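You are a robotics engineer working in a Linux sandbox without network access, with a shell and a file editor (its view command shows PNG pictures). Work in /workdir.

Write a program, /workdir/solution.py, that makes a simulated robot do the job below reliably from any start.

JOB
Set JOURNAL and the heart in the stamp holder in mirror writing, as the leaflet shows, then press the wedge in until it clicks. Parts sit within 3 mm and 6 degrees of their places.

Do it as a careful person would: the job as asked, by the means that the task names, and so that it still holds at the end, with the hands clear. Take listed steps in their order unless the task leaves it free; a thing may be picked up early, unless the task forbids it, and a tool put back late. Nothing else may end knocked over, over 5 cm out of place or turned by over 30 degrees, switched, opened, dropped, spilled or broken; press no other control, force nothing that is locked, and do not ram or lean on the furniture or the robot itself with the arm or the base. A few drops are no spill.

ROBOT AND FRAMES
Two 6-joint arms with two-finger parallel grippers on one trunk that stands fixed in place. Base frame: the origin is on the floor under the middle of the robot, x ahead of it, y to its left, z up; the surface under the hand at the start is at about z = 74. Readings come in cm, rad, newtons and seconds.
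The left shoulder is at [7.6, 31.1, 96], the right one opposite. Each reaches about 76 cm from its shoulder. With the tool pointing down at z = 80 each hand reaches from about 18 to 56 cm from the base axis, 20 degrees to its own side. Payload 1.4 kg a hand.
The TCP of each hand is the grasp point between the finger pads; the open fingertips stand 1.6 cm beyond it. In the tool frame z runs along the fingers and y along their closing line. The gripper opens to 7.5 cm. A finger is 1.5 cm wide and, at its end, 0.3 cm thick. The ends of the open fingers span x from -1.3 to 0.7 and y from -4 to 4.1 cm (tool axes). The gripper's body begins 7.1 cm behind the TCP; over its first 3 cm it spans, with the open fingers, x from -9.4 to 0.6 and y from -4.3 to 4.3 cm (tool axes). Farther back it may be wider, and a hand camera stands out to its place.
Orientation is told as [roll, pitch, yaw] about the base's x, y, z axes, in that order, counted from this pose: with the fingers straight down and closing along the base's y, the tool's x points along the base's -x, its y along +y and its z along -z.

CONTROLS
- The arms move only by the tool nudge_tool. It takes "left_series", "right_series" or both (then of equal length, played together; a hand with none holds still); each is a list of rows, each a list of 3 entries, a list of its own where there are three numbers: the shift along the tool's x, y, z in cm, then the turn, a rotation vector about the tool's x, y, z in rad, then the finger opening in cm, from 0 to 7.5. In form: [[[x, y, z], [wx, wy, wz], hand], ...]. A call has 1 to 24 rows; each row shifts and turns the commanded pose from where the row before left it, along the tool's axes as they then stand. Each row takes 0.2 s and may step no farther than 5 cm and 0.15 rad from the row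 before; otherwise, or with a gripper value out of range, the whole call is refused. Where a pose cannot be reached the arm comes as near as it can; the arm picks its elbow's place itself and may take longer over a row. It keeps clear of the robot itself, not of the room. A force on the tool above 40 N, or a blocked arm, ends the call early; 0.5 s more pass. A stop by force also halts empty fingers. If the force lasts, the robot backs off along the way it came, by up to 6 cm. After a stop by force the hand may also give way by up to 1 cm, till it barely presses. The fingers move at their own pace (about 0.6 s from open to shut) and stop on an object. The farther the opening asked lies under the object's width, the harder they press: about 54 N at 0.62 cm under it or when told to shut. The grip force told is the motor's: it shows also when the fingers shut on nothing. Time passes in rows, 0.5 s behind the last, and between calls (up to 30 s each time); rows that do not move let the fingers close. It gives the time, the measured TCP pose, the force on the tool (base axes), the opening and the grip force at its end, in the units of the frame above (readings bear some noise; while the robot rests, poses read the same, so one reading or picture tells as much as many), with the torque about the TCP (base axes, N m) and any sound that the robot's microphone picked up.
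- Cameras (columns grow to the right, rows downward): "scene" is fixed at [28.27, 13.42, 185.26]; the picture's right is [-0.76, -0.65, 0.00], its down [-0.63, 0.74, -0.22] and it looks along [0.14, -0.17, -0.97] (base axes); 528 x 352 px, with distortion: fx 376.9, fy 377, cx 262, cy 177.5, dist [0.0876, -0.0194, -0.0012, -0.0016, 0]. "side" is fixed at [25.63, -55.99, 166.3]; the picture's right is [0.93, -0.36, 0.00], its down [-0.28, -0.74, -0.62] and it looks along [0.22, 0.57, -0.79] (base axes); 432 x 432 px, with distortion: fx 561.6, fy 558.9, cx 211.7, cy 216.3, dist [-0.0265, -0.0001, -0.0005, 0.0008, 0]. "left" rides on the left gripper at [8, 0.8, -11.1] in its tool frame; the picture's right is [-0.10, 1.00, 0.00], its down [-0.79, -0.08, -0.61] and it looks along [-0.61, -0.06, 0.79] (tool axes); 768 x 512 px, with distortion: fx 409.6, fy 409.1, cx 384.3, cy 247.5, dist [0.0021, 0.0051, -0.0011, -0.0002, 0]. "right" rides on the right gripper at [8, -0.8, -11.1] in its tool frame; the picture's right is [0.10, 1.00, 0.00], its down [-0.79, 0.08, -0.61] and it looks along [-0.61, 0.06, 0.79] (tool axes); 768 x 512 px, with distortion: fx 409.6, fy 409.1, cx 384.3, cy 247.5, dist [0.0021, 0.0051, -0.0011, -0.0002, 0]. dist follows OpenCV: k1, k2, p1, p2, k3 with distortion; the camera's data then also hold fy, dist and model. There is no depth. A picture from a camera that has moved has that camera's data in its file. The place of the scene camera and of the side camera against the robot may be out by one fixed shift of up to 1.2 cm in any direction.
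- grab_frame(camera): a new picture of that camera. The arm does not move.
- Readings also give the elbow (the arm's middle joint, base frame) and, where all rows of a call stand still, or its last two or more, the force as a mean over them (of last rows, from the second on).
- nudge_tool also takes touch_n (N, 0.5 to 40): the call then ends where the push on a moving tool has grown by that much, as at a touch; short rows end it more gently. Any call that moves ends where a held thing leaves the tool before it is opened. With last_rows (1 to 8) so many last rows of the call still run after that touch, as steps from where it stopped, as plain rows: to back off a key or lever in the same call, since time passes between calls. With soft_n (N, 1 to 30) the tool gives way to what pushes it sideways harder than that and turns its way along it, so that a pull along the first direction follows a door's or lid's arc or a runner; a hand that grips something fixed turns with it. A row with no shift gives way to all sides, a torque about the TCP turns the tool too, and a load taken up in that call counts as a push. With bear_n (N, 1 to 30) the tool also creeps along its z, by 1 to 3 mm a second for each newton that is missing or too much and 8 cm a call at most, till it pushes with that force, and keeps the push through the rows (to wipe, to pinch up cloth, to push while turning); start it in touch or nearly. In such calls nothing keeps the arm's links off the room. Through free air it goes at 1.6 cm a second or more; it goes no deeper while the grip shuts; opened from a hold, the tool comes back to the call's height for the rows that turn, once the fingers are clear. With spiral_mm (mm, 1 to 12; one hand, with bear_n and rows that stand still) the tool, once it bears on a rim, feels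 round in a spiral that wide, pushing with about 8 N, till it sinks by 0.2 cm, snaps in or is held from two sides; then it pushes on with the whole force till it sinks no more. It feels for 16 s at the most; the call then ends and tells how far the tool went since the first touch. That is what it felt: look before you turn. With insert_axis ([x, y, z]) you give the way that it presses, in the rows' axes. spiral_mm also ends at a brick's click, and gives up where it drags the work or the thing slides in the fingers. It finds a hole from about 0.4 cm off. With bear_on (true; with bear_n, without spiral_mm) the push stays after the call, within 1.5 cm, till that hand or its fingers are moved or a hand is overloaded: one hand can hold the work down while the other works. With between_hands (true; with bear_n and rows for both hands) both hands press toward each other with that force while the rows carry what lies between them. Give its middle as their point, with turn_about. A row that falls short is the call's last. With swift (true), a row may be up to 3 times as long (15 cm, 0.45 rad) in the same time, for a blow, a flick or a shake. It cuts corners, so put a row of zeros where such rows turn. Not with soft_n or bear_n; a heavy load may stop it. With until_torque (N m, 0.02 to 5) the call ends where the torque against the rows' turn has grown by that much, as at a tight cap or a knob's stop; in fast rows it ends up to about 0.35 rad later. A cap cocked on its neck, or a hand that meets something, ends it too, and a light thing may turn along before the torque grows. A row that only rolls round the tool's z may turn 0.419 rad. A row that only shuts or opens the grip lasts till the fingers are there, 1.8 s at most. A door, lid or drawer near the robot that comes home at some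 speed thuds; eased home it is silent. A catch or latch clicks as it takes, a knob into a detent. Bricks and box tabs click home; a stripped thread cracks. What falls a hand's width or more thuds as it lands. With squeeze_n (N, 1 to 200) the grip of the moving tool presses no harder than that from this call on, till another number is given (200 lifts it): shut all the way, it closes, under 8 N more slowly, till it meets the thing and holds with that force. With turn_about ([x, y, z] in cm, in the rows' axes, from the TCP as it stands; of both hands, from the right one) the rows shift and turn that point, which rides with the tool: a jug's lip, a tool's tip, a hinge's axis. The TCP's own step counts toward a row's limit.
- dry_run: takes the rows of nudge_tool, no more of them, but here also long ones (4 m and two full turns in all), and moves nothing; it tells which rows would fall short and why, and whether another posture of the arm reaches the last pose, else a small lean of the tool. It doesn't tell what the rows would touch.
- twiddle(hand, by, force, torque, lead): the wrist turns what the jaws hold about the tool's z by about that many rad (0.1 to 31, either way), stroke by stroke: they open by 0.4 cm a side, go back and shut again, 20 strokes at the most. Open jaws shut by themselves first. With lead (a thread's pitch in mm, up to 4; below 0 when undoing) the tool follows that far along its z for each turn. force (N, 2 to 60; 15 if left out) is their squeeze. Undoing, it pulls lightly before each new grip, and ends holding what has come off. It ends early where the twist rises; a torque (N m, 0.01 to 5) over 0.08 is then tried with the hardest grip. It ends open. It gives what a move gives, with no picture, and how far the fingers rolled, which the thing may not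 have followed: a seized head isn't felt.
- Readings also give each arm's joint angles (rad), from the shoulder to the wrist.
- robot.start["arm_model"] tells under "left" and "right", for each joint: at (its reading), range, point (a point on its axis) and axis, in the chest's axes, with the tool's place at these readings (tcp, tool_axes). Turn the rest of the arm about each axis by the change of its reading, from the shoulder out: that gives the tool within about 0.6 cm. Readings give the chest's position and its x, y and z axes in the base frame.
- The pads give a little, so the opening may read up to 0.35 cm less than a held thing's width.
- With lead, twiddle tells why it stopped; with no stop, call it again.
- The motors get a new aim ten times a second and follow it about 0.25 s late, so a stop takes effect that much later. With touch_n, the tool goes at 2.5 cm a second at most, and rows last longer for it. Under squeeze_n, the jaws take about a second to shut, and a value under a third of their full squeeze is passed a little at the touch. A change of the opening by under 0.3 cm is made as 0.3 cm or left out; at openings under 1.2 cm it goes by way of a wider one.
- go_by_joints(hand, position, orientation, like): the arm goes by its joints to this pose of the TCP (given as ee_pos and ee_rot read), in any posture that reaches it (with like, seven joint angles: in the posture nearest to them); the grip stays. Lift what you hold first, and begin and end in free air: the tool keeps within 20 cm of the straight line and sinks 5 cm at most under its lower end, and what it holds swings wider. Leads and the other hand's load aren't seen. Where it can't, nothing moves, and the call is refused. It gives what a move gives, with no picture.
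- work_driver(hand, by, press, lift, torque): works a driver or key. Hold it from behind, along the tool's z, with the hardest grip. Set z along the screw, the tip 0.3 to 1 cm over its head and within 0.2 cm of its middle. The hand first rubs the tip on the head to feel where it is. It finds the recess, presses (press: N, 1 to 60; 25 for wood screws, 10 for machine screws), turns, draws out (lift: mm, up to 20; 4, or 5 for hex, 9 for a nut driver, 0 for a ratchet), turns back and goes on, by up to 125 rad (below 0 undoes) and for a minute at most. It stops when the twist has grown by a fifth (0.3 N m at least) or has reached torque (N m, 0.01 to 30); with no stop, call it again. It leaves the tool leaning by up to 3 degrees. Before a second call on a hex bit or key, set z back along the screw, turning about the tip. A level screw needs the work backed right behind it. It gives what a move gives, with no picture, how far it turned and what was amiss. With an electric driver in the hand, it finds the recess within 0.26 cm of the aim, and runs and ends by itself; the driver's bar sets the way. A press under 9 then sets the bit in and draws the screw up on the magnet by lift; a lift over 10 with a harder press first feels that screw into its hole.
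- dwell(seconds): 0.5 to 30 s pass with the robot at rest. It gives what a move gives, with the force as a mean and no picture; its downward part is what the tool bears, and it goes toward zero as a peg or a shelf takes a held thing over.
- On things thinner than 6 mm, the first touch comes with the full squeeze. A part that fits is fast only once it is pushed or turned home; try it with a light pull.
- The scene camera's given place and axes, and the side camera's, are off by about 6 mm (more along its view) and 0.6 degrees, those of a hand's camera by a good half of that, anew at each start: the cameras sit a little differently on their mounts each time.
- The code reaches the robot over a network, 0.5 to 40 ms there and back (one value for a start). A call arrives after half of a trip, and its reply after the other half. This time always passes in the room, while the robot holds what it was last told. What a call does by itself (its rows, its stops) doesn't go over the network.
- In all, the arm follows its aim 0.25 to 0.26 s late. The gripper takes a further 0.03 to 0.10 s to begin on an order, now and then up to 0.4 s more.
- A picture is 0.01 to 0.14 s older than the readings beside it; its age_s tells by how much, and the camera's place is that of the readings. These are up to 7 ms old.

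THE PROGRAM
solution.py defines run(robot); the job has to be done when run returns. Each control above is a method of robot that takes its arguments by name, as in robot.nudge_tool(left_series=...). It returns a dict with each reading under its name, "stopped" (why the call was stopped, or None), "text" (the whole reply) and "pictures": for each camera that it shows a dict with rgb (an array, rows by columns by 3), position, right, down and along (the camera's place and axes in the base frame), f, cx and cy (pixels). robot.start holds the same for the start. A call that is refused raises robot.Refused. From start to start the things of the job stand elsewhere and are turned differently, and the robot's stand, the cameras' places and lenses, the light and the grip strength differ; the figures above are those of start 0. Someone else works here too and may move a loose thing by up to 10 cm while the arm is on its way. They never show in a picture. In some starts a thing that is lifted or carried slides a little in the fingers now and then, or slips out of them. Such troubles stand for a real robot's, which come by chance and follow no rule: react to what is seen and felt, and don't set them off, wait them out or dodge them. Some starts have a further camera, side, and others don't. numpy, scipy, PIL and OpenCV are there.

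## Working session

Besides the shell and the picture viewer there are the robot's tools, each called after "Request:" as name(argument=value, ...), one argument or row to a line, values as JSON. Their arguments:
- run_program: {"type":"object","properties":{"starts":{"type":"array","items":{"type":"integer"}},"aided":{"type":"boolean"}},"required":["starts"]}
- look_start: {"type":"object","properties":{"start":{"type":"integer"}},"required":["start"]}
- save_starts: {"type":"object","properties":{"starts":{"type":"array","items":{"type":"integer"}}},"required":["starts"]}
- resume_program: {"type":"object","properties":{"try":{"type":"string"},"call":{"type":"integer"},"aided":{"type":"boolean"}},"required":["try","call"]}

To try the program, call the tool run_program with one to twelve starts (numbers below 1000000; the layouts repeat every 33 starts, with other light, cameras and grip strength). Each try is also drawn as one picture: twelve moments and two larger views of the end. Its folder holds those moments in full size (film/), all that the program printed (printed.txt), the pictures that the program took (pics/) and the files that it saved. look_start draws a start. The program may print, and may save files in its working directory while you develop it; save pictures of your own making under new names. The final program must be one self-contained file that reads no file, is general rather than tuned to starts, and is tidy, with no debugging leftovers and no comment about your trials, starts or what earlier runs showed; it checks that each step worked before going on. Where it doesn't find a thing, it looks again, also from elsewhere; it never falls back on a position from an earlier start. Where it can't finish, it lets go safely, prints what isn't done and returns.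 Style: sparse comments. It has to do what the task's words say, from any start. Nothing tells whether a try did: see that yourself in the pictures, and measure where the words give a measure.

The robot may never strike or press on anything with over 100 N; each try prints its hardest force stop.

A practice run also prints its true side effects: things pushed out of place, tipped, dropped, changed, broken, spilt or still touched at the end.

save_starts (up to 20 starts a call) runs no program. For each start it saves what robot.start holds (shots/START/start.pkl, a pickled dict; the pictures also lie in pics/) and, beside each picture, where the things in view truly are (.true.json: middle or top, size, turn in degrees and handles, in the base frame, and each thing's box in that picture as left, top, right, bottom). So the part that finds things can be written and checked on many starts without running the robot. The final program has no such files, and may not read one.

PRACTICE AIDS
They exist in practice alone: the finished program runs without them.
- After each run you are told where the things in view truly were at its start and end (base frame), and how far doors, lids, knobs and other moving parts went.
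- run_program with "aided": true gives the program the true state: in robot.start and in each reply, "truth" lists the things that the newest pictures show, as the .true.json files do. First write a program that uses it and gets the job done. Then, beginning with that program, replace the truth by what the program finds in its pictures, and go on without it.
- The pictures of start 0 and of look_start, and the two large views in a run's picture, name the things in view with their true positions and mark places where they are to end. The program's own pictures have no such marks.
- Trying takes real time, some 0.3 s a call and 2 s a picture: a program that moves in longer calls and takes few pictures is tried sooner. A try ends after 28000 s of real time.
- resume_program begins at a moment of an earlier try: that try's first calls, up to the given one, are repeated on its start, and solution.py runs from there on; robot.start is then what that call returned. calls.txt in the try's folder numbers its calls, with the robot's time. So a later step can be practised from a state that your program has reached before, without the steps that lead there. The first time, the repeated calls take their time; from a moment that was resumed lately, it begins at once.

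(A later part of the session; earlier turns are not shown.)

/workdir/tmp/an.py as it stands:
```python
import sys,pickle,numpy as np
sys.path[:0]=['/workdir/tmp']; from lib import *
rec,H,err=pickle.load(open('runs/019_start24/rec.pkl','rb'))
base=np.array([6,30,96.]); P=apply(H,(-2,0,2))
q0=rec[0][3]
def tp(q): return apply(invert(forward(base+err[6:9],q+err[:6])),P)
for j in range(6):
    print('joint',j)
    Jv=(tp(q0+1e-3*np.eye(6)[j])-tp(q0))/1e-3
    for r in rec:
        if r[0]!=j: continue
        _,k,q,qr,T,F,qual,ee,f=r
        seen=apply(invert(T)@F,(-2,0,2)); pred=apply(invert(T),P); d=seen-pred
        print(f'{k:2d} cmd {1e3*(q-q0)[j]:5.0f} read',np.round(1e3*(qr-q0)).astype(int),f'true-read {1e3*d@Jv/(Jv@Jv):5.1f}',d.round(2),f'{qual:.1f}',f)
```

Request:
run_program(
  starts=[90,94,118,119,122,124,125,126,129,130,131,132],
  aided=true,
)

```text
start 90: the program ran to its end; ended at 524 s after 356 calls; force stops 0; side effects: none; picture: runs/036_start90/film.png
truly, at the start (base frame, cm): stamp holder middle [68.2, -3.9, 75.0], turned -98.0 degrees; letter j block middle [55.8, 9.2, 75.6], turned -102.0 degrees; letter o block middle [49.9, 10.4, 75.6], turned -102.0 degrees; letter u block middle [57.9, -22.3, 75.6], turned -117.0 degrees; letter r block middle [63.3, -25.0, 75.6], turned -117.0 degrees; letter n block middle [51.0, 15.8, 75.6], turned -102.0 degrees; letter a block middle [58.0, 19.9, 75.6], turned -102.0 degrees; letter l block middle [52.1, 21.1, 75.6], turned -102.0 degrees; heart block middle [55.5, -27.3, 75.6], turned -117.0 degrees; locking wedge middle [53.0, -32.2, 75.5], turned -117.0 degrees; letter t block middle [58.4, -34.9, 75.6], turned -117.0 degrees; white type tray middle [58.1, -28.6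, 74.4], turned -117.0 degrees
truly, at the end (base frame, cm): stamp holder middle [29.3, 0.6, 75.0], turned -90.0 degrees; letter j block middle [29.3, -5.8, 76.2], turned -90.0 degrees; letter o block middle [29.3, -4.3, 76.2], turned -90.0 degrees; letter u block middle [29.3, -2.7, 76.2], turned -90.0 degrees; letter r block middle [29.3, -1.1, 76.2], turned -90.0 degrees; letter n block middle [29.3, 0.6, 76.2], turned -90.0 degrees; letter a block middle [29.3, 2.2, 76.2], turned -90.0 degrees; letter l block middle [29.3, 3.7, 76.2], turned -90.0 degrees; heart block middle [29.3, 5.2, 76.2], turned -90.0 degrees; locking wedge middle [29.3, 6.8, 76.1], turned -90.0 degrees; letter t block middle [58.4, -34.9, 75.6], turned -117.0 degrees; white type tray middle [58.1, -28.6, 74.4], turned -117.0 degrees; letter s block middle [60.8, -29.9, 75.6], turned -117.0 degrees
done
calls 357 real 483

start 94: the program ran to its end; ended at 442 s after 289 calls; force stops 0; side effects: none; picture: runs/036_start94/film.png
truly, at the start (base frame, cm): stamp holder middle [71.0, -23.8, 75.0], turned -85.0 degrees; letter j block middle [47.9, 3.3, 75.6], turned -108.0 degrees; letter o block middle [42.1, 5.1, 75.6], turned -108.0 degrees; letter u block middle [45.5, -27.6, 75.6], turned -76.0 degrees; letter r block middle [51.3, -26.2, 75.6], turned -76.0 degrees; letter n block middle [43.8, 10.4, 75.6], turned -108.0 degrees; letter a block middle [51.3, 13.7, 75.6], turned -108.0 degrees; letter l block middle [45.5, 15.6, 75.6], turned -108.0 degrees; heart block middle [46.8, -33.0, 75.6], turned -76.0 degrees; locking wedge middle [48.1, -38.3, 75.5], turned -76.0 degrees; white type tray middle [49.7, -32.3, 74.4], turned -76.0 degrees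; letter s block middle [52.6, -31.5, 75.6], turned -76.0 degrees; letter t block middle [54.0, -36.9, 75.6], turned -76.0 degrees; letter e block middle [49.6, 8.5, 75.6], turned -108.0 degrees; grey type tray middle [46.7, 9.4, 74.4], turned -108.0 degrees
truly, at the end (base frame, cm): stamp holder middle [31.2, -0.6, 75.0], turned -90.0 degrees; letter j block middle [31.2, -7.0, 76.2], turned -90.0 degrees; letter o block middle [31.2, -5.5, 76.2], turned -90.0 degrees; letter u block middle [31.2, -3.8, 76.2], turned -90.0 degrees; letter r block middle [31.2, -2.2, 76.2], turned -90.0 degrees; letter n block middle [31.2, -0.6, 76.2], turned -90.0 degrees; letter a block middle [31.2, 1.1, 76.2], turned -90.0 degrees; letter l block middle [31.2, 2.6, 76.2], turned -90.0 degrees; heart block middle [31.2, 4.0, 76.2], turned -90.0 degrees; locking wedge middle [31.2, 5.7, 76.1], turned 90.0 degrees; white type tray middle [49.7, -32.3, 74.4], turned -76.0 degrees; letter t block middle [54.0, -36.9, 75.6], turned -76.0 degrees; letter s block middle [52.6, -31.5, 75.6], turned -76.0 degrees
done
calls 290 real 413

start 118: the program ran to its end; ended at 502 s after 326 calls; force stops 0; side effects: none; picture: runs/036_start118/film.png
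truly, at the start (base frame, cm): stamp holder middle [55.6, -2.4, 75.0], turned -167.0 degrees; letter j block middle [52.9, 14.0, 75.6], turned -68.0 degrees; letter o block middle [47.3, 11.8, 75.6], turned -68.0 degrees; letter u block middle [55.9, -18.2, 75.6], turned -97.0 degrees; letter r block middle [61.8, -18.9, 75.6], turned -97.0 degrees; letter n block middle [45.3, 16.9, 75.6], turned -68.0 degrees; letter a block middle [48.8, 24.2, 75.6], turned -68.0 degrees; letter l block middle [43.3, 22.0, 75.6], turned -68.0 degrees; heart block middle [55.2, -23.6, 75.6], turned -97.0 degrees; locking wedge middle [54.6, -29.1, 75.5], turned -97.0 degrees; grey type tray middle [48.1, 18.0, 74.4], turned -68.0 degrees; letter e block middle [50.9, 19.1, 75.6], turned -68.0 degrees
truly, at the end (base frame, cm): stamp holder middle [30.8, -0.7, 75.0], turned -90.0 degrees; letter j block middle [30.8, -7.1, 76.2], turned -90.0 degrees; letter o block middle [30.8, -5.7, 76.2], turned -90.0 degrees; letter u block middle [30.8, -4.0, 76.2], turned -89.0 degrees; letter r block middle [30.8, -2.4, 76.2], turned -89.0 degrees; letter n block middle [30.8, -0.7, 76.2], turned -89.0 degrees; letter a block middle [30.8, 0.9, 76.2], turned -89.0 degrees; letter l block middle [30.8, 2.4, 76.2], turned -89.0 degrees; heart block middle [30.7, 3.9, 76.2], turned -90.0 degrees; locking wedge middle [30.8, 5.5, 76.1], turned 90.0 degrees; grey type tray middle [48.1, 18.0, 74.4], turned -68.0 degrees; letter e block middle [50.9, 19.1, 75.6], turned -68.0 degrees; letter t block middle [60.6, -29.8, 75.6], turned -97.0 degrees
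the holder slipped out of the fingers
done
calls 327 real 450

start 119: the program ran to its end; ended at 514 s after 331 calls; force stops 0; side effects: none; picture: runs/036_start119/film.png
truly, at the start (base frame, cm): stamp holder middle [57.5, 2.6, 75.0], turned -148.0 degrees; letter j block middle [57.9, 18.5, 75.6], turned -116.0 degrees; letter o block middle [52.5, 21.1, 75.6], turned -116.0 degrees; letter u block middle [49.7, -20.4, 75.6], turned -99.0 degrees; letter r block middle [55.6, -21.4, 75.6], turned -99.0 degrees; letter n block middle [54.9, 26.1, 75.6], turned -116.0 degrees; letter a block middle [62.7, 28.4, 75.6], turned -116.0 degrees; letter l block middle [57.3, 31.0, 75.6], turned -116.0 degrees; heart block middle [48.8, -25.9, 75.6], turned -99.0 degrees; locking wedge middle [48.0, -31.3, 75.5], turned -99.0 degrees; letter t block middle [53.9, -32.2, 75.6], turned -99.0 degrees; white type tray middle [51.8, -26.3, 74.4], turned -99.0 degrees; letter s block middle [54.8, -26.8, 75.6], turned -99.0 degrees; grey type tray middle [57.6, 24.8, 74.4], turned -116.0 degrees
truly, at the end (base frame, cm): stamp holder middle [30.9, -1.3, 75.0], turned -89.0 degrees; letter j block middle [31.0, -7.7, 76.2], turned -89.0 degrees; letter o block middle [31.0, -6.2, 76.2], turned -89.0 degrees; letter u block middle [31.0, -4.6, 76.2], turned -89.0 degrees; letter r block middle [31.0, -3.0, 76.2], turned -89.0 degrees; letter n block middle [30.9, -1.3, 76.2], turned -89.0 degrees; letter a block middle [30.9, 0.3, 76.2], turned -89.0 degrees; letter l block middle [30.9, 1.8, 76.2], turned -89.0 degrees; heart block middle [30.9, 3.3, 76.2], turned -90.0 degrees; locking wedge middle [30.9, 4.9, 76.1], turned 89.0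 degrees; letter t block middle [53.9, -32.2, 75.6], turned -99.0 degrees; white type tray middle [51.8, -26.3, 74.4], turned -99.0 degrees; letter s block middle [54.8, -26.8, 75.6], turned -99.0 degrees; grey type tray middle [57.6, 24.8, 74.4], turned -116.0 degrees
done
calls 332 real 457

start 122: the program ran to its end; ended at 404 s after 257 calls; force stops 0; side effects: none; picture: runs/036_start122/film.png
truly, at the start (base frame, cm): stamp holder middle [40.6, 0.0, 75.0], turned 21.0 degrees; letter j block middle [48.6, 19.5, 75.6], turned -78.0 degrees; letter o block middle [42.7, 18.3, 75.6], turned -78.0 degrees; letter u block middle [46.3, -22.3, 75.6], turned -77.0 degrees; letter r block middle [52.2, -20.9, 75.6], turned -77.0 degrees; letter n block middle [41.6, 23.7, 75.6], turned -78.0 degrees; letter a block middle [46.4, 30.3, 75.6], turned -78.0 degrees; letter l block middle [40.5, 29.1, 75.6], turned -78.0 degrees; heart block middle [47.6, -27.6, 75.6], turned -77.0 degrees; locking wedge middle [48.9, -33.0, 75.5], turned -77.0 degrees; grey type tray middle [44.5, 24.3, 74.4], turned -78.0 degrees; letter e block middle [47.5, 24.9, 75.6], turned -78.0 degrees; letter t block middle [54.7, -31.6, 75.6], turned -77.0 degrees; white type tray middle [50.5, -26.9, 74.4], turned -77.0 degrees; letter s block middle [53.4, -26.2, 75.6], turned -77.0 degrees
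truly, at the end (base frame, cm): stamp holder middle [32.5, -0.6, 75.0], turned -89.0 degrees; letter j block middle [32.6, -7.0, 76.2], turned -89.0 degrees; letter o block middle [32.6, -5.6, 76.2], turned -89.0 degrees; letter u block middle [32.6, -3.9, 76.2], turned -89.0 degrees; letter r block middle [32.6, -2.3, 76.2], turned -89.0 degrees; letter n block middle [32.5, -0.6, 76.2], turned -89.0 degrees; letter a block middle [32.5, 1.0, 76.2], turned -89.0 degrees; letter l block middle [32.5, 2.5, 76.2], turned -89.0 degrees; heart block middle [32.5, 4.0, 76.2], turned -89.0 degrees; locking wedge middle [32.4, 5.6, 76.1], turned 92.0 degrees; grey type tray middle [44.6, 24.3, 74.4], turned -78.0 degrees; letter e block middle [47.5, 24.9, 75.6], turned -78.0 degrees; white type tray middle [50.5, -26.9, 74.4], turned -77.0 degrees; letter t block middle [54.7, -31.6, 75.6], turned -77.0 degrees; letter s block middle [53.4, -26.2, 75.6], turned -77.0 degrees
done
calls 258 real 391

start 124: the program ran to its end; ended at 485 s after 327 calls; force stops 0; side effects: none; picture: runs/036_start124/film.png
truly, at the start (base frame, cm): stamp holder middle [68.8, -27.1, 75.0], turned 75.0 degrees; letter j block middle [48.7, 6.7, 75.6], turned -63.0 degrees; letter o block middle [43.4, 3.9, 75.6], turned -63.0 degrees; letter u block middle [38.4, -20.6, 75.6], turned -58.0 degrees; letter r block middle [43.5, -17.5, 75.6], turned -58.0 degrees; letter n block middle [40.9, 8.8, 75.6], turned -63.0 degrees; letter a block middle [43.7, 16.5, 75.6], turned -63.0 degrees; letter l block middle [38.4, 13.7, 75.6], turned -63.0 degrees; heart block middle [41.3, -25.3, 75.6], turned -58.0 degrees; locking wedge middle [44.2, -30.0, 75.5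], turned -58.0 degrees; letter s block middle [46.4, -22.2, 75.6], turned -58.0 degrees; white type tray middle [43.8, -23.8, 74.4], turned -58.0 degrees; letter t block middle [49.3, -26.9, 75.6], turned -58.0 degrees; letter e block middle [46.2, 11.6, 75.6], turned -63.0 degrees; grey type tray middle [43.5, 10.2, 74.4], turned -63.0 degrees
truly, at the end (base frame, cm): stamp holder middle [30.9, -0.4, 75.0], turned -89.0 degrees; letter j block middle [30.9, -6.8, 76.2], turned -89.0 degrees; letter o block middle [30.9, -5.3, 76.2], turned -89.0 degrees; letter u block middle [30.9, -3.7, 76.2], turned -89.0 degrees; letter r block middle [30.9, -2.1, 76.2], turned -89.0 degrees; letter n block middle [30.9, -0.4, 76.2], turned -90.0 degrees; letter a block middle [30.9, 1.2, 76.2], turned -90.0 degrees; letter l block middle [30.8, 2.7, 76.2], turned -90.0 degrees; heart block middle [30.8, 4.2, 76.2], turned -90.0 degrees; locking wedge middle [30.8, 5.8, 76.1], turned 90.0 degrees; white type tray middle [43.8, -23.8, 74.4], turned -58.0 degrees; letter t block middle [49.3, -26.9, 75.6], turned -58.0 degrees; letter s block middle [46.4, -22.2, 75.6], turned -58.0 degrees
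done
calls 328 real 456

start 125: the program ran to its end; ended at 430 s after 280 calls; force stops 0; side effects: none; picture: runs/036_start125/film.png
truly, at the start (base frame, cm): stamp holder middle [55.5, -4.0, 75.0], turned 82.0 degrees; letter j block middle [49.4, 14.5, 75.6], turned -106.0 degrees; letter o block middle [43.7, 16.1, 75.6], turned -106.0 degrees; letter u block middle [47.8, -24.5, 75.6], turned -108.0 degrees; letter r block middle [53.6, -26.4, 75.6], turned -108.0 degrees; letter n block middle [45.2, 21.4, 75.6], turned -106.0 degrees; letter a block middle [52.4, 25.1, 75.6], turned -106.0 degrees; letter l block middle [46.7, 26.7, 75.6], turned -106.0 degrees; heart block middle [46.2, -29.8, 75.6], turned -108.0 degrees; locking wedge middle [44.5, -35.0, 75.5], turned -108.0 degrees; white type tray middle [49.0, -30.7, 74.4], turned -108.0 degrees; letter s block middle [51.9, -31.6, 75.6], turned -108.0 degrees; grey type tray middle [48.0, 20.6, 74.4], turned -106.0 degrees; letter t block middle [50.2, -36.8, 75.6], turned -108.0 degrees; letter e block middle [50.9, 19.8, 75.6], turned -106.0 degrees
truly, at the end (base frame, cm): stamp holder middle [31.0, -2.1, 75.0], turned -90.0 degrees; letter j block middle [31.0, -8.5, 76.2], turned -90.0 degrees; letter o block middle [31.0, -7.0, 76.2], turned -90.0 degrees; letter u block middle [31.0, -5.3, 76.2], turned -90.0 degrees; letter r block middle [31.0, -3.7, 76.2], turned -90.0 degrees; letter n block middle [31.0, -2.1, 76.2], turned -90.0 degrees; letter a block middle [31.0, -0.4, 76.2], turned -90.0 degrees; letter l block middle [31.0, 1.1, 76.2], turned -90.0 degrees; heart block middle [31.0, 2.5, 76.2], turned -90.0 degrees; locking wedge middle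 [31.0, 4.2, 76.1], turned 90.0 degrees; letter t block middle [50.2, -36.8, 75.6], turned -108.0 degrees; white type tray middle [49.0, -30.7, 74.4], turned -108.0 degrees; letter s block middle [51.9, -31.6, 75.6], turned -108.0 degrees; grey type tray middle [48.0, 20.6, 74.4], turned -106.0 degrees; letter e block middle [50.9, 19.8, 75.6], turned -106.0 degrees
done
calls 281 real 403

start 126: the program ran to its end; ended at 421 s after 275 calls; force stops 0; side effects: none; picture: runs/036_start126/film.png
truly, at the start (base frame, cm): stamp holder middle [60.5, -5.1, 75.0], turned 70.0 degrees; letter j block middle [53.9, 21.6, 75.6], turned -101.0 degrees; letter o block middle [48.1, 22.8, 75.6], turned -101.0 degrees; letter u block middle [39.6, -6.3, 75.6], turned -111.0 degrees; letter r block middle [45.2, -8.5, 75.6], turned -111.0 degrees; letter n block middle [49.1, 28.1, 75.6], turned -101.0 degrees; letter a block middle [56.1, 32.4, 75.6], turned -101.0 degrees; letter l block middle [50.2, 33.5, 75.6], turned -101.0 degrees; heart block middle [37.6, -11.4, 75.6], turned -111.0 degrees; locking wedge middle [35.6, -16.6, 75.5], turned -111.0 degrees; white type tray middle [40.4, -12.5, 74.4], turned -111.0 degrees; letter s block middle [43.2, -13.6, 75.6], turned -111.0 degrees; letter t block middle [41.2, -18.7, 75.6], turned -111.0 degrees; grey type tray middle [52.1, 27.6, 74.4], turned -101.0 degrees; letter e block middle [55.0, 27.0, 75.6], turned -101.0 degrees
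truly, at the end (base frame, cm): stamp holder middle [31.1, -1.4, 75.0], turned -91.0 degrees; letter j block middle [31.0, -7.7, 76.2], turned -91.0 degrees; letter o block middle [31.1, -6.3, 76.2], turned -91.0 degrees; letter u block middle [31.1, -4.6, 76.2], turned -91.0 degrees; letter r block middle [31.1, -3.0, 76.2], turned -91.0 degrees; letter n block middle [31.1, -1.3, 76.2], turned -91.0 degrees; letter a block middle [31.1, 0.3, 76.2], turned -91.0 degrees; letter l block middle [31.2, 1.8, 76.2], turned -91.0 degrees; heart block middle [31.2, 3.3, 76.2], turned -91.0 degrees; locking wedge middle [31.2, 4.9, 76.1], turned -92.0 degrees; letter t block middle [41.2, -18.7, 75.6], turned -111.0 degrees; grey type tray middle [52.1, 27.6, 74.4], turned -101.0 degrees; letter e block middle [55.0, 27.0, 75.6], turned -101.0 degrees; letter s block middle [43.2, -13.6, 75.6], turned -111.0 degrees; white type tray middle [40.4, -12.5, 74.4], turned -111.0 degrees
done
calls 276 real 404

start 129: the program ran to its end; ended at 483 s after 325 calls; force stops 0; side effects: none; picture: runs/036_start129/film.png
truly, at the start (base frame, cm): stamp holder middle [64.6, -17.6, 75.0], turned 75.0 degrees; letter j block middle [46.5, 2.4, 75.6], turned -99.0 degrees; letter o block middle [40.6, 3.4, 75.6], turned -99.0 degrees; letter u block middle [43.4, -17.8, 75.6], turned -112.0 degrees; letter r block middle [49.0, -20.0, 75.6], turned -112.0 degrees; letter n block middle [41.4, 8.8, 75.6], turned -99.0 degrees; letter a block middle [48.2, 13.3, 75.6], turned -99.0 degrees; letter l block middle [42.3, 14.2, 75.6], turned -99.0 degrees; heart block middle [41.4, -22.9, 75.6], turned -112.0 degrees; locking wedge middle [39.3,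 -28.0, 75.5], turned -112.0 degrees; letter t block middle [44.9, -30.2, 75.6], turned -112.0 degrees; letter s block middle [46.9, -25.1, 75.6], turned -112.0 degrees; white type tray middle [44.2, -24.0, 74.4], turned -112.0 degrees; letter e block middle [47.4, 7.8, 75.6], turned -99.0 degrees; grey type tray middle [44.4, 8.3, 74.4], turned -99.0 degrees
truly, at the end (base frame, cm): stamp holder middle [30.6, -1.3, 75.0], turned -91.0 degrees; letter j block middle [30.5, -7.7, 76.2], turned -90.0 degrees; letter o block middle [30.6, -6.2, 76.2], turned -91.0 degrees; letter u block middle [30.6, -4.5, 76.2], turned -91.0 degrees; letter r block middle [30.6, -2.9, 76.2], turned -91.0 degrees; letter n block middle [30.6, -1.2, 76.2], turned -91.0 degrees; letter a block middle [30.6, 0.4, 76.2], turned -91.0 degrees; letter l block middle [30.7, 1.9, 76.2], turned -91.0 degrees; heart block middle [30.7, 3.4, 76.2], turned -90.0 degrees; locking wedge middle [30.7, 5.0, 76.1], turned -91.0 degrees; letter t block middle [44.9, -30.2, 75.6], turned -112.0 degrees; white type tray middle [44.2, -24.0, 74.4], turned -112.0 degrees; letter s block middle [46.9, -25.1, 75.6], turned -112.0 degrees
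done
calls 326 real 451

start 130: the program ran to its end; ended at 426 s after 279 calls; force stops 0; side effects: none; picture: runs/036_start130/film.png
truly, at the start (base frame, cm): stamp holder middle [58.4, -2.5, 75.0], turned -86.0 degrees; letter j block middle [54.9, 12.6, 75.6], turned -87.0 degrees; letter o block middle [48.9, 12.3, 75.6], turned -87.0 degrees; letter u block middle [51.6, -18.5, 75.6], turned -127.0 degrees; letter r block middle [56.4, -22.1, 75.6], turned -127.0 degrees; letter n block middle [48.6, 17.8, 75.6], turned -87.0 degrees; letter a block middle [54.3, 23.6, 75.6], turned -87.0 degrees; letter l block middle [48.3, 23.3, 75.6], turned -87.0 degrees; heart block middle [48.3, -22.9, 75.6], turned -127.0 degrees; locking wedge middle [45.0, -27.3, 75.5], turned -127.0 degrees; letter t block middle [49.8, -30.9, 75.6], turned -127.0 degrees; letter s block middle [53.1, -26.5, 75.6], turned -127.0 degrees; white type tray middle [50.7, -24.7, 74.4], turned -127.0 degrees; grey type tray middle [51.6, 17.9, 74.4], turned -87.0 degrees; letter e block middle [54.6, 18.1, 75.6], turned -87.0 degrees
truly, at the end (base frame, cm): stamp holder middle [31.5, -1.4, 75.0], turned -92.0 degrees; letter j block middle [31.3, -7.8, 76.2], turned -92.0 degrees; letter o block middle [31.4, -6.3, 76.2], turned -92.0 degrees; letter u block middle [31.4, -4.7, 76.2], turned -92.0 degrees; letter r block middle [31.5, -3.1, 76.2], turned -92.0 degrees; letter n block middle [31.5, -1.4, 76.2], turned -92.0 degrees; letter a block middle [31.6, 0.2, 76.2], turned -92.0 degrees; letter l block middle [31.6, 1.7, 76.2], turned -92.0 degrees; heart block middle [31.7, 3.2, 76.2], turned -92.0 degrees; locking wedge middle [31.7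, 4.8, 76.1], turned -92.0 degrees; letter t block middle [49.8, -30.9, 75.6], turned -127.0 degrees; white type tray middle [50.7, -24.7, 74.4], turned -127.0 degrees; letter s block middle [53.1, -26.5, 75.6], turned -127.0 degrees; grey type tray middle [51.6, 17.9, 74.4], turned -87.0 degrees; letter e block middle [54.6, 18.1, 75.6], turned -87.0 degrees
done
calls 280 real 399

start 131: the program ran to its end; ended at 518 s after 339 calls; force stops 0; side effects: none; picture: runs/036_start131/film.png
truly, at the start (base frame, cm): stamp holder middle [48.8, 1.2, 75.0], turned -172.0 degrees; letter j block middle [48.8, 27.2, 75.6], turned -112.0 degrees; letter o block middle [43.3, 29.5, 75.6], turned -112.0 degrees; letter u block middle [55.3, -14.9, 75.6], turned -125.0 degrees; letter r block middle [60.2, -18.3, 75.6], turned -125.0 degrees; letter n block middle [45.4, 34.6, 75.6], turned -112.0 degrees; letter a block middle [53.0, 37.3, 75.6], turned -112.0 degrees; letter l block middle [47.4, 39.6, 75.6], turned -112.0 degrees; heart block middle [52.1, -19.4, 75.6], turned -125.0 degrees; locking wedge middle [49.0, -23.9, 75.5], turned -125.0 degrees; grey type tray middle [48.1, 33.4, 74.4], turned -112.0 degrees; letter e block middle [50.9, 32.3, 75.6], turned -112.0 degrees; letter t block middle [53.9, -27.3, 75.6], turned -125.0 degrees; letter s block middle [57.1, -22.8, 75.6], turned -125.0 degrees; white type tray middle [54.6, -21.1, 74.4], turned -125.0 degrees
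truly, at the end (base frame, cm): stamp holder middle [30.2, -2.0, 75.0], turned -90.0 degrees; letter j block middle [30.2, -8.3, 76.2], turned -90.0 degrees; letter o block middle [30.2, -6.9, 76.2], turned -90.0 degrees; letter u block middle [30.2, -5.2, 76.2], turned -90.0 degrees; letter r block middle [30.2, -3.6, 76.2], turned -90.0 degrees; letter n block middle [30.2, -1.9, 76.2], turned -90.0 degrees; letter a block middle [30.2, -0.3, 76.2], turned -90.0 degrees; letter l block middle [30.2, 1.2, 76.2], turned -90.0 degrees; heart block middle [30.2, 2.7, 76.2], turned -90.0 degrees; locking wedge middle [30.2, 4.3, 76.1], turned -91.0 degrees; grey type tray middle [48.1, 33.4, 74.4], turned -112.0 degrees; letter e block middle [50.9, 32.3, 75.6], turned -112.0 degrees; letter t block middle [53.9, -27.3, 75.6], turned -125.0 degrees; white type tray middle [54.6, -21.1, 74.4], turned -125.0 degrees; letter s block middle [57.1, -22.8, 75.6], turned -125.0 degrees
done
calls 340 real 474

start 132: the program ran to its end; ended at 484 s after 315 calls; force stops 0; side effects: none; picture: runs/036_start132/film.png
truly, at the start (base frame, cm): stamp holder middle [67.7, 3.2, 75.0], turned -88.0 degrees; letter j block middle [57.5, 17.7, 75.6], turned -53.0 degrees; letter o block middle [52.7, 14.1, 75.6], turned -53.0 degrees; letter u block middle [45.1, -17.8, 75.6], turned -56.0 degrees; letter r block middle [50.1, -14.4, 75.6], turned -56.0 degrees; letter n block middle [49.4, 18.5, 75.6], turned -53.0 degrees; letter a block middle [50.8, 26.5, 75.6], turned -53.0 degrees; letter l block middle [46.1, 22.9, 75.6], turned -53.0 degrees; heart block middle [48.2, -22.3, 75.6], turned -56.0 degrees; locking wedge middle [51.2,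 -26.9, 75.5], turned -56.0 degrees; white type tray middle [50.6, -20.7, 74.4], turned -56.0 degrees; letter s block middle [53.1, -19.0, 75.6], turned -56.0 degrees; letter t block middle [56.2, -23.5, 75.6], turned -56.0 degrees; letter e block middle [54.2, 22.1, 75.6], turned -53.0 degrees; grey type tray middle [51.8, 20.3, 74.4], turned -53.0 degrees
truly, at the end (base frame, cm): stamp holder middle [29.0, 0.9, 75.0], turned -97.0 degrees; letter j block middle [28.2, -5.4, 76.2], turned -97.0 degrees; letter o block middle [28.4, -3.9, 76.2], turned -97.0 degrees; letter u block middle [28.6, -2.3, 76.2], turned -97.0 degrees; letter r block middle [28.8, -0.7, 76.2], turned -97.0 degrees; letter n block middle [29.0, 1.0, 76.2], turned -97.0 degrees; letter a block middle [29.2, 2.6, 76.2], turned -97.0 degrees; letter l block middle [29.4, 4.1, 76.2], turned -97.0 degrees; heart block middle [29.6, 5.6, 76.2], turned -97.0 degrees; locking wedge middle [29.8, 7.1, 76.1], turned 81.0 degrees; white type tray middle [50.6, -20.7, 74.4], turned -56.0 degrees; letter e block middle [54.2, 22.1, 75.6], turned -53.0 degrees; grey type tray middle [51.8, 20.3, 74.4], turned -53.0 degrees; letter t block middle [56.2, -23.5, 75.6], turned -56.0 degrees; letter s block middle [53.1, -19.0, 75.6], turned -56.0 degrees
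done
calls 316 real 453
```

```bash
cd /workdir; python dev/an.py 036
```

```text
036_start90 19 picks 16 N 68:find J 248:repick L 250:repick L 349:press
036_start94 11 picks 24 N 30:down0.35 74:find J 101:find O 106:find U 176:find N 266:low1.60 wedge 279:press
036_start118 15 picks 28 N 18:find holder 20:repick holder 31:STOP  31:find holder 83:find J 107:find O 205:find N 315:press
036_start119 15 picks 28 N 18:find holder 59:find J 85:find O 161:repick N 163:repick N 184:find N 320:press
036_start122 12 picks 16 N 52:find J 64:repick O 66:repick O 88:find O 249:press
036_start124 15 picks 20 N 18:find holder 50:down0.41 93:find J 134:find O 179:find R 205:find N 287:repick wedge 289:repick wedge 318:press
036_start125 10 picks 24 N 30:down0.49 58:find J 85:find O 158:find N 186:find A 270:press
036_start126 11 picks 12 N 69:find J 94:find O 166:find N 268:press
036_start129 14 picks 16 N 70:find J 115:find O 140:find U 167:find R 194:find N 251:repick heart 253:find heart 259:repick heart 282:find heart 317:press
036_start130 12 picks 16 N 68:find J 93:find O 271:press
036_start131 17 picks 12 N 18:find holder 56:find J 83:find O 114:low1.60 U 168:repick N 170:repick N 192:find N 319:low1.60 wedge 332:press
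036_start132 13 picks 24 N 81:find J 122:find O 146:find U 202:SURPRISE  202:find N 229:find A 253:find L 300:SURPRISE  306:press
```

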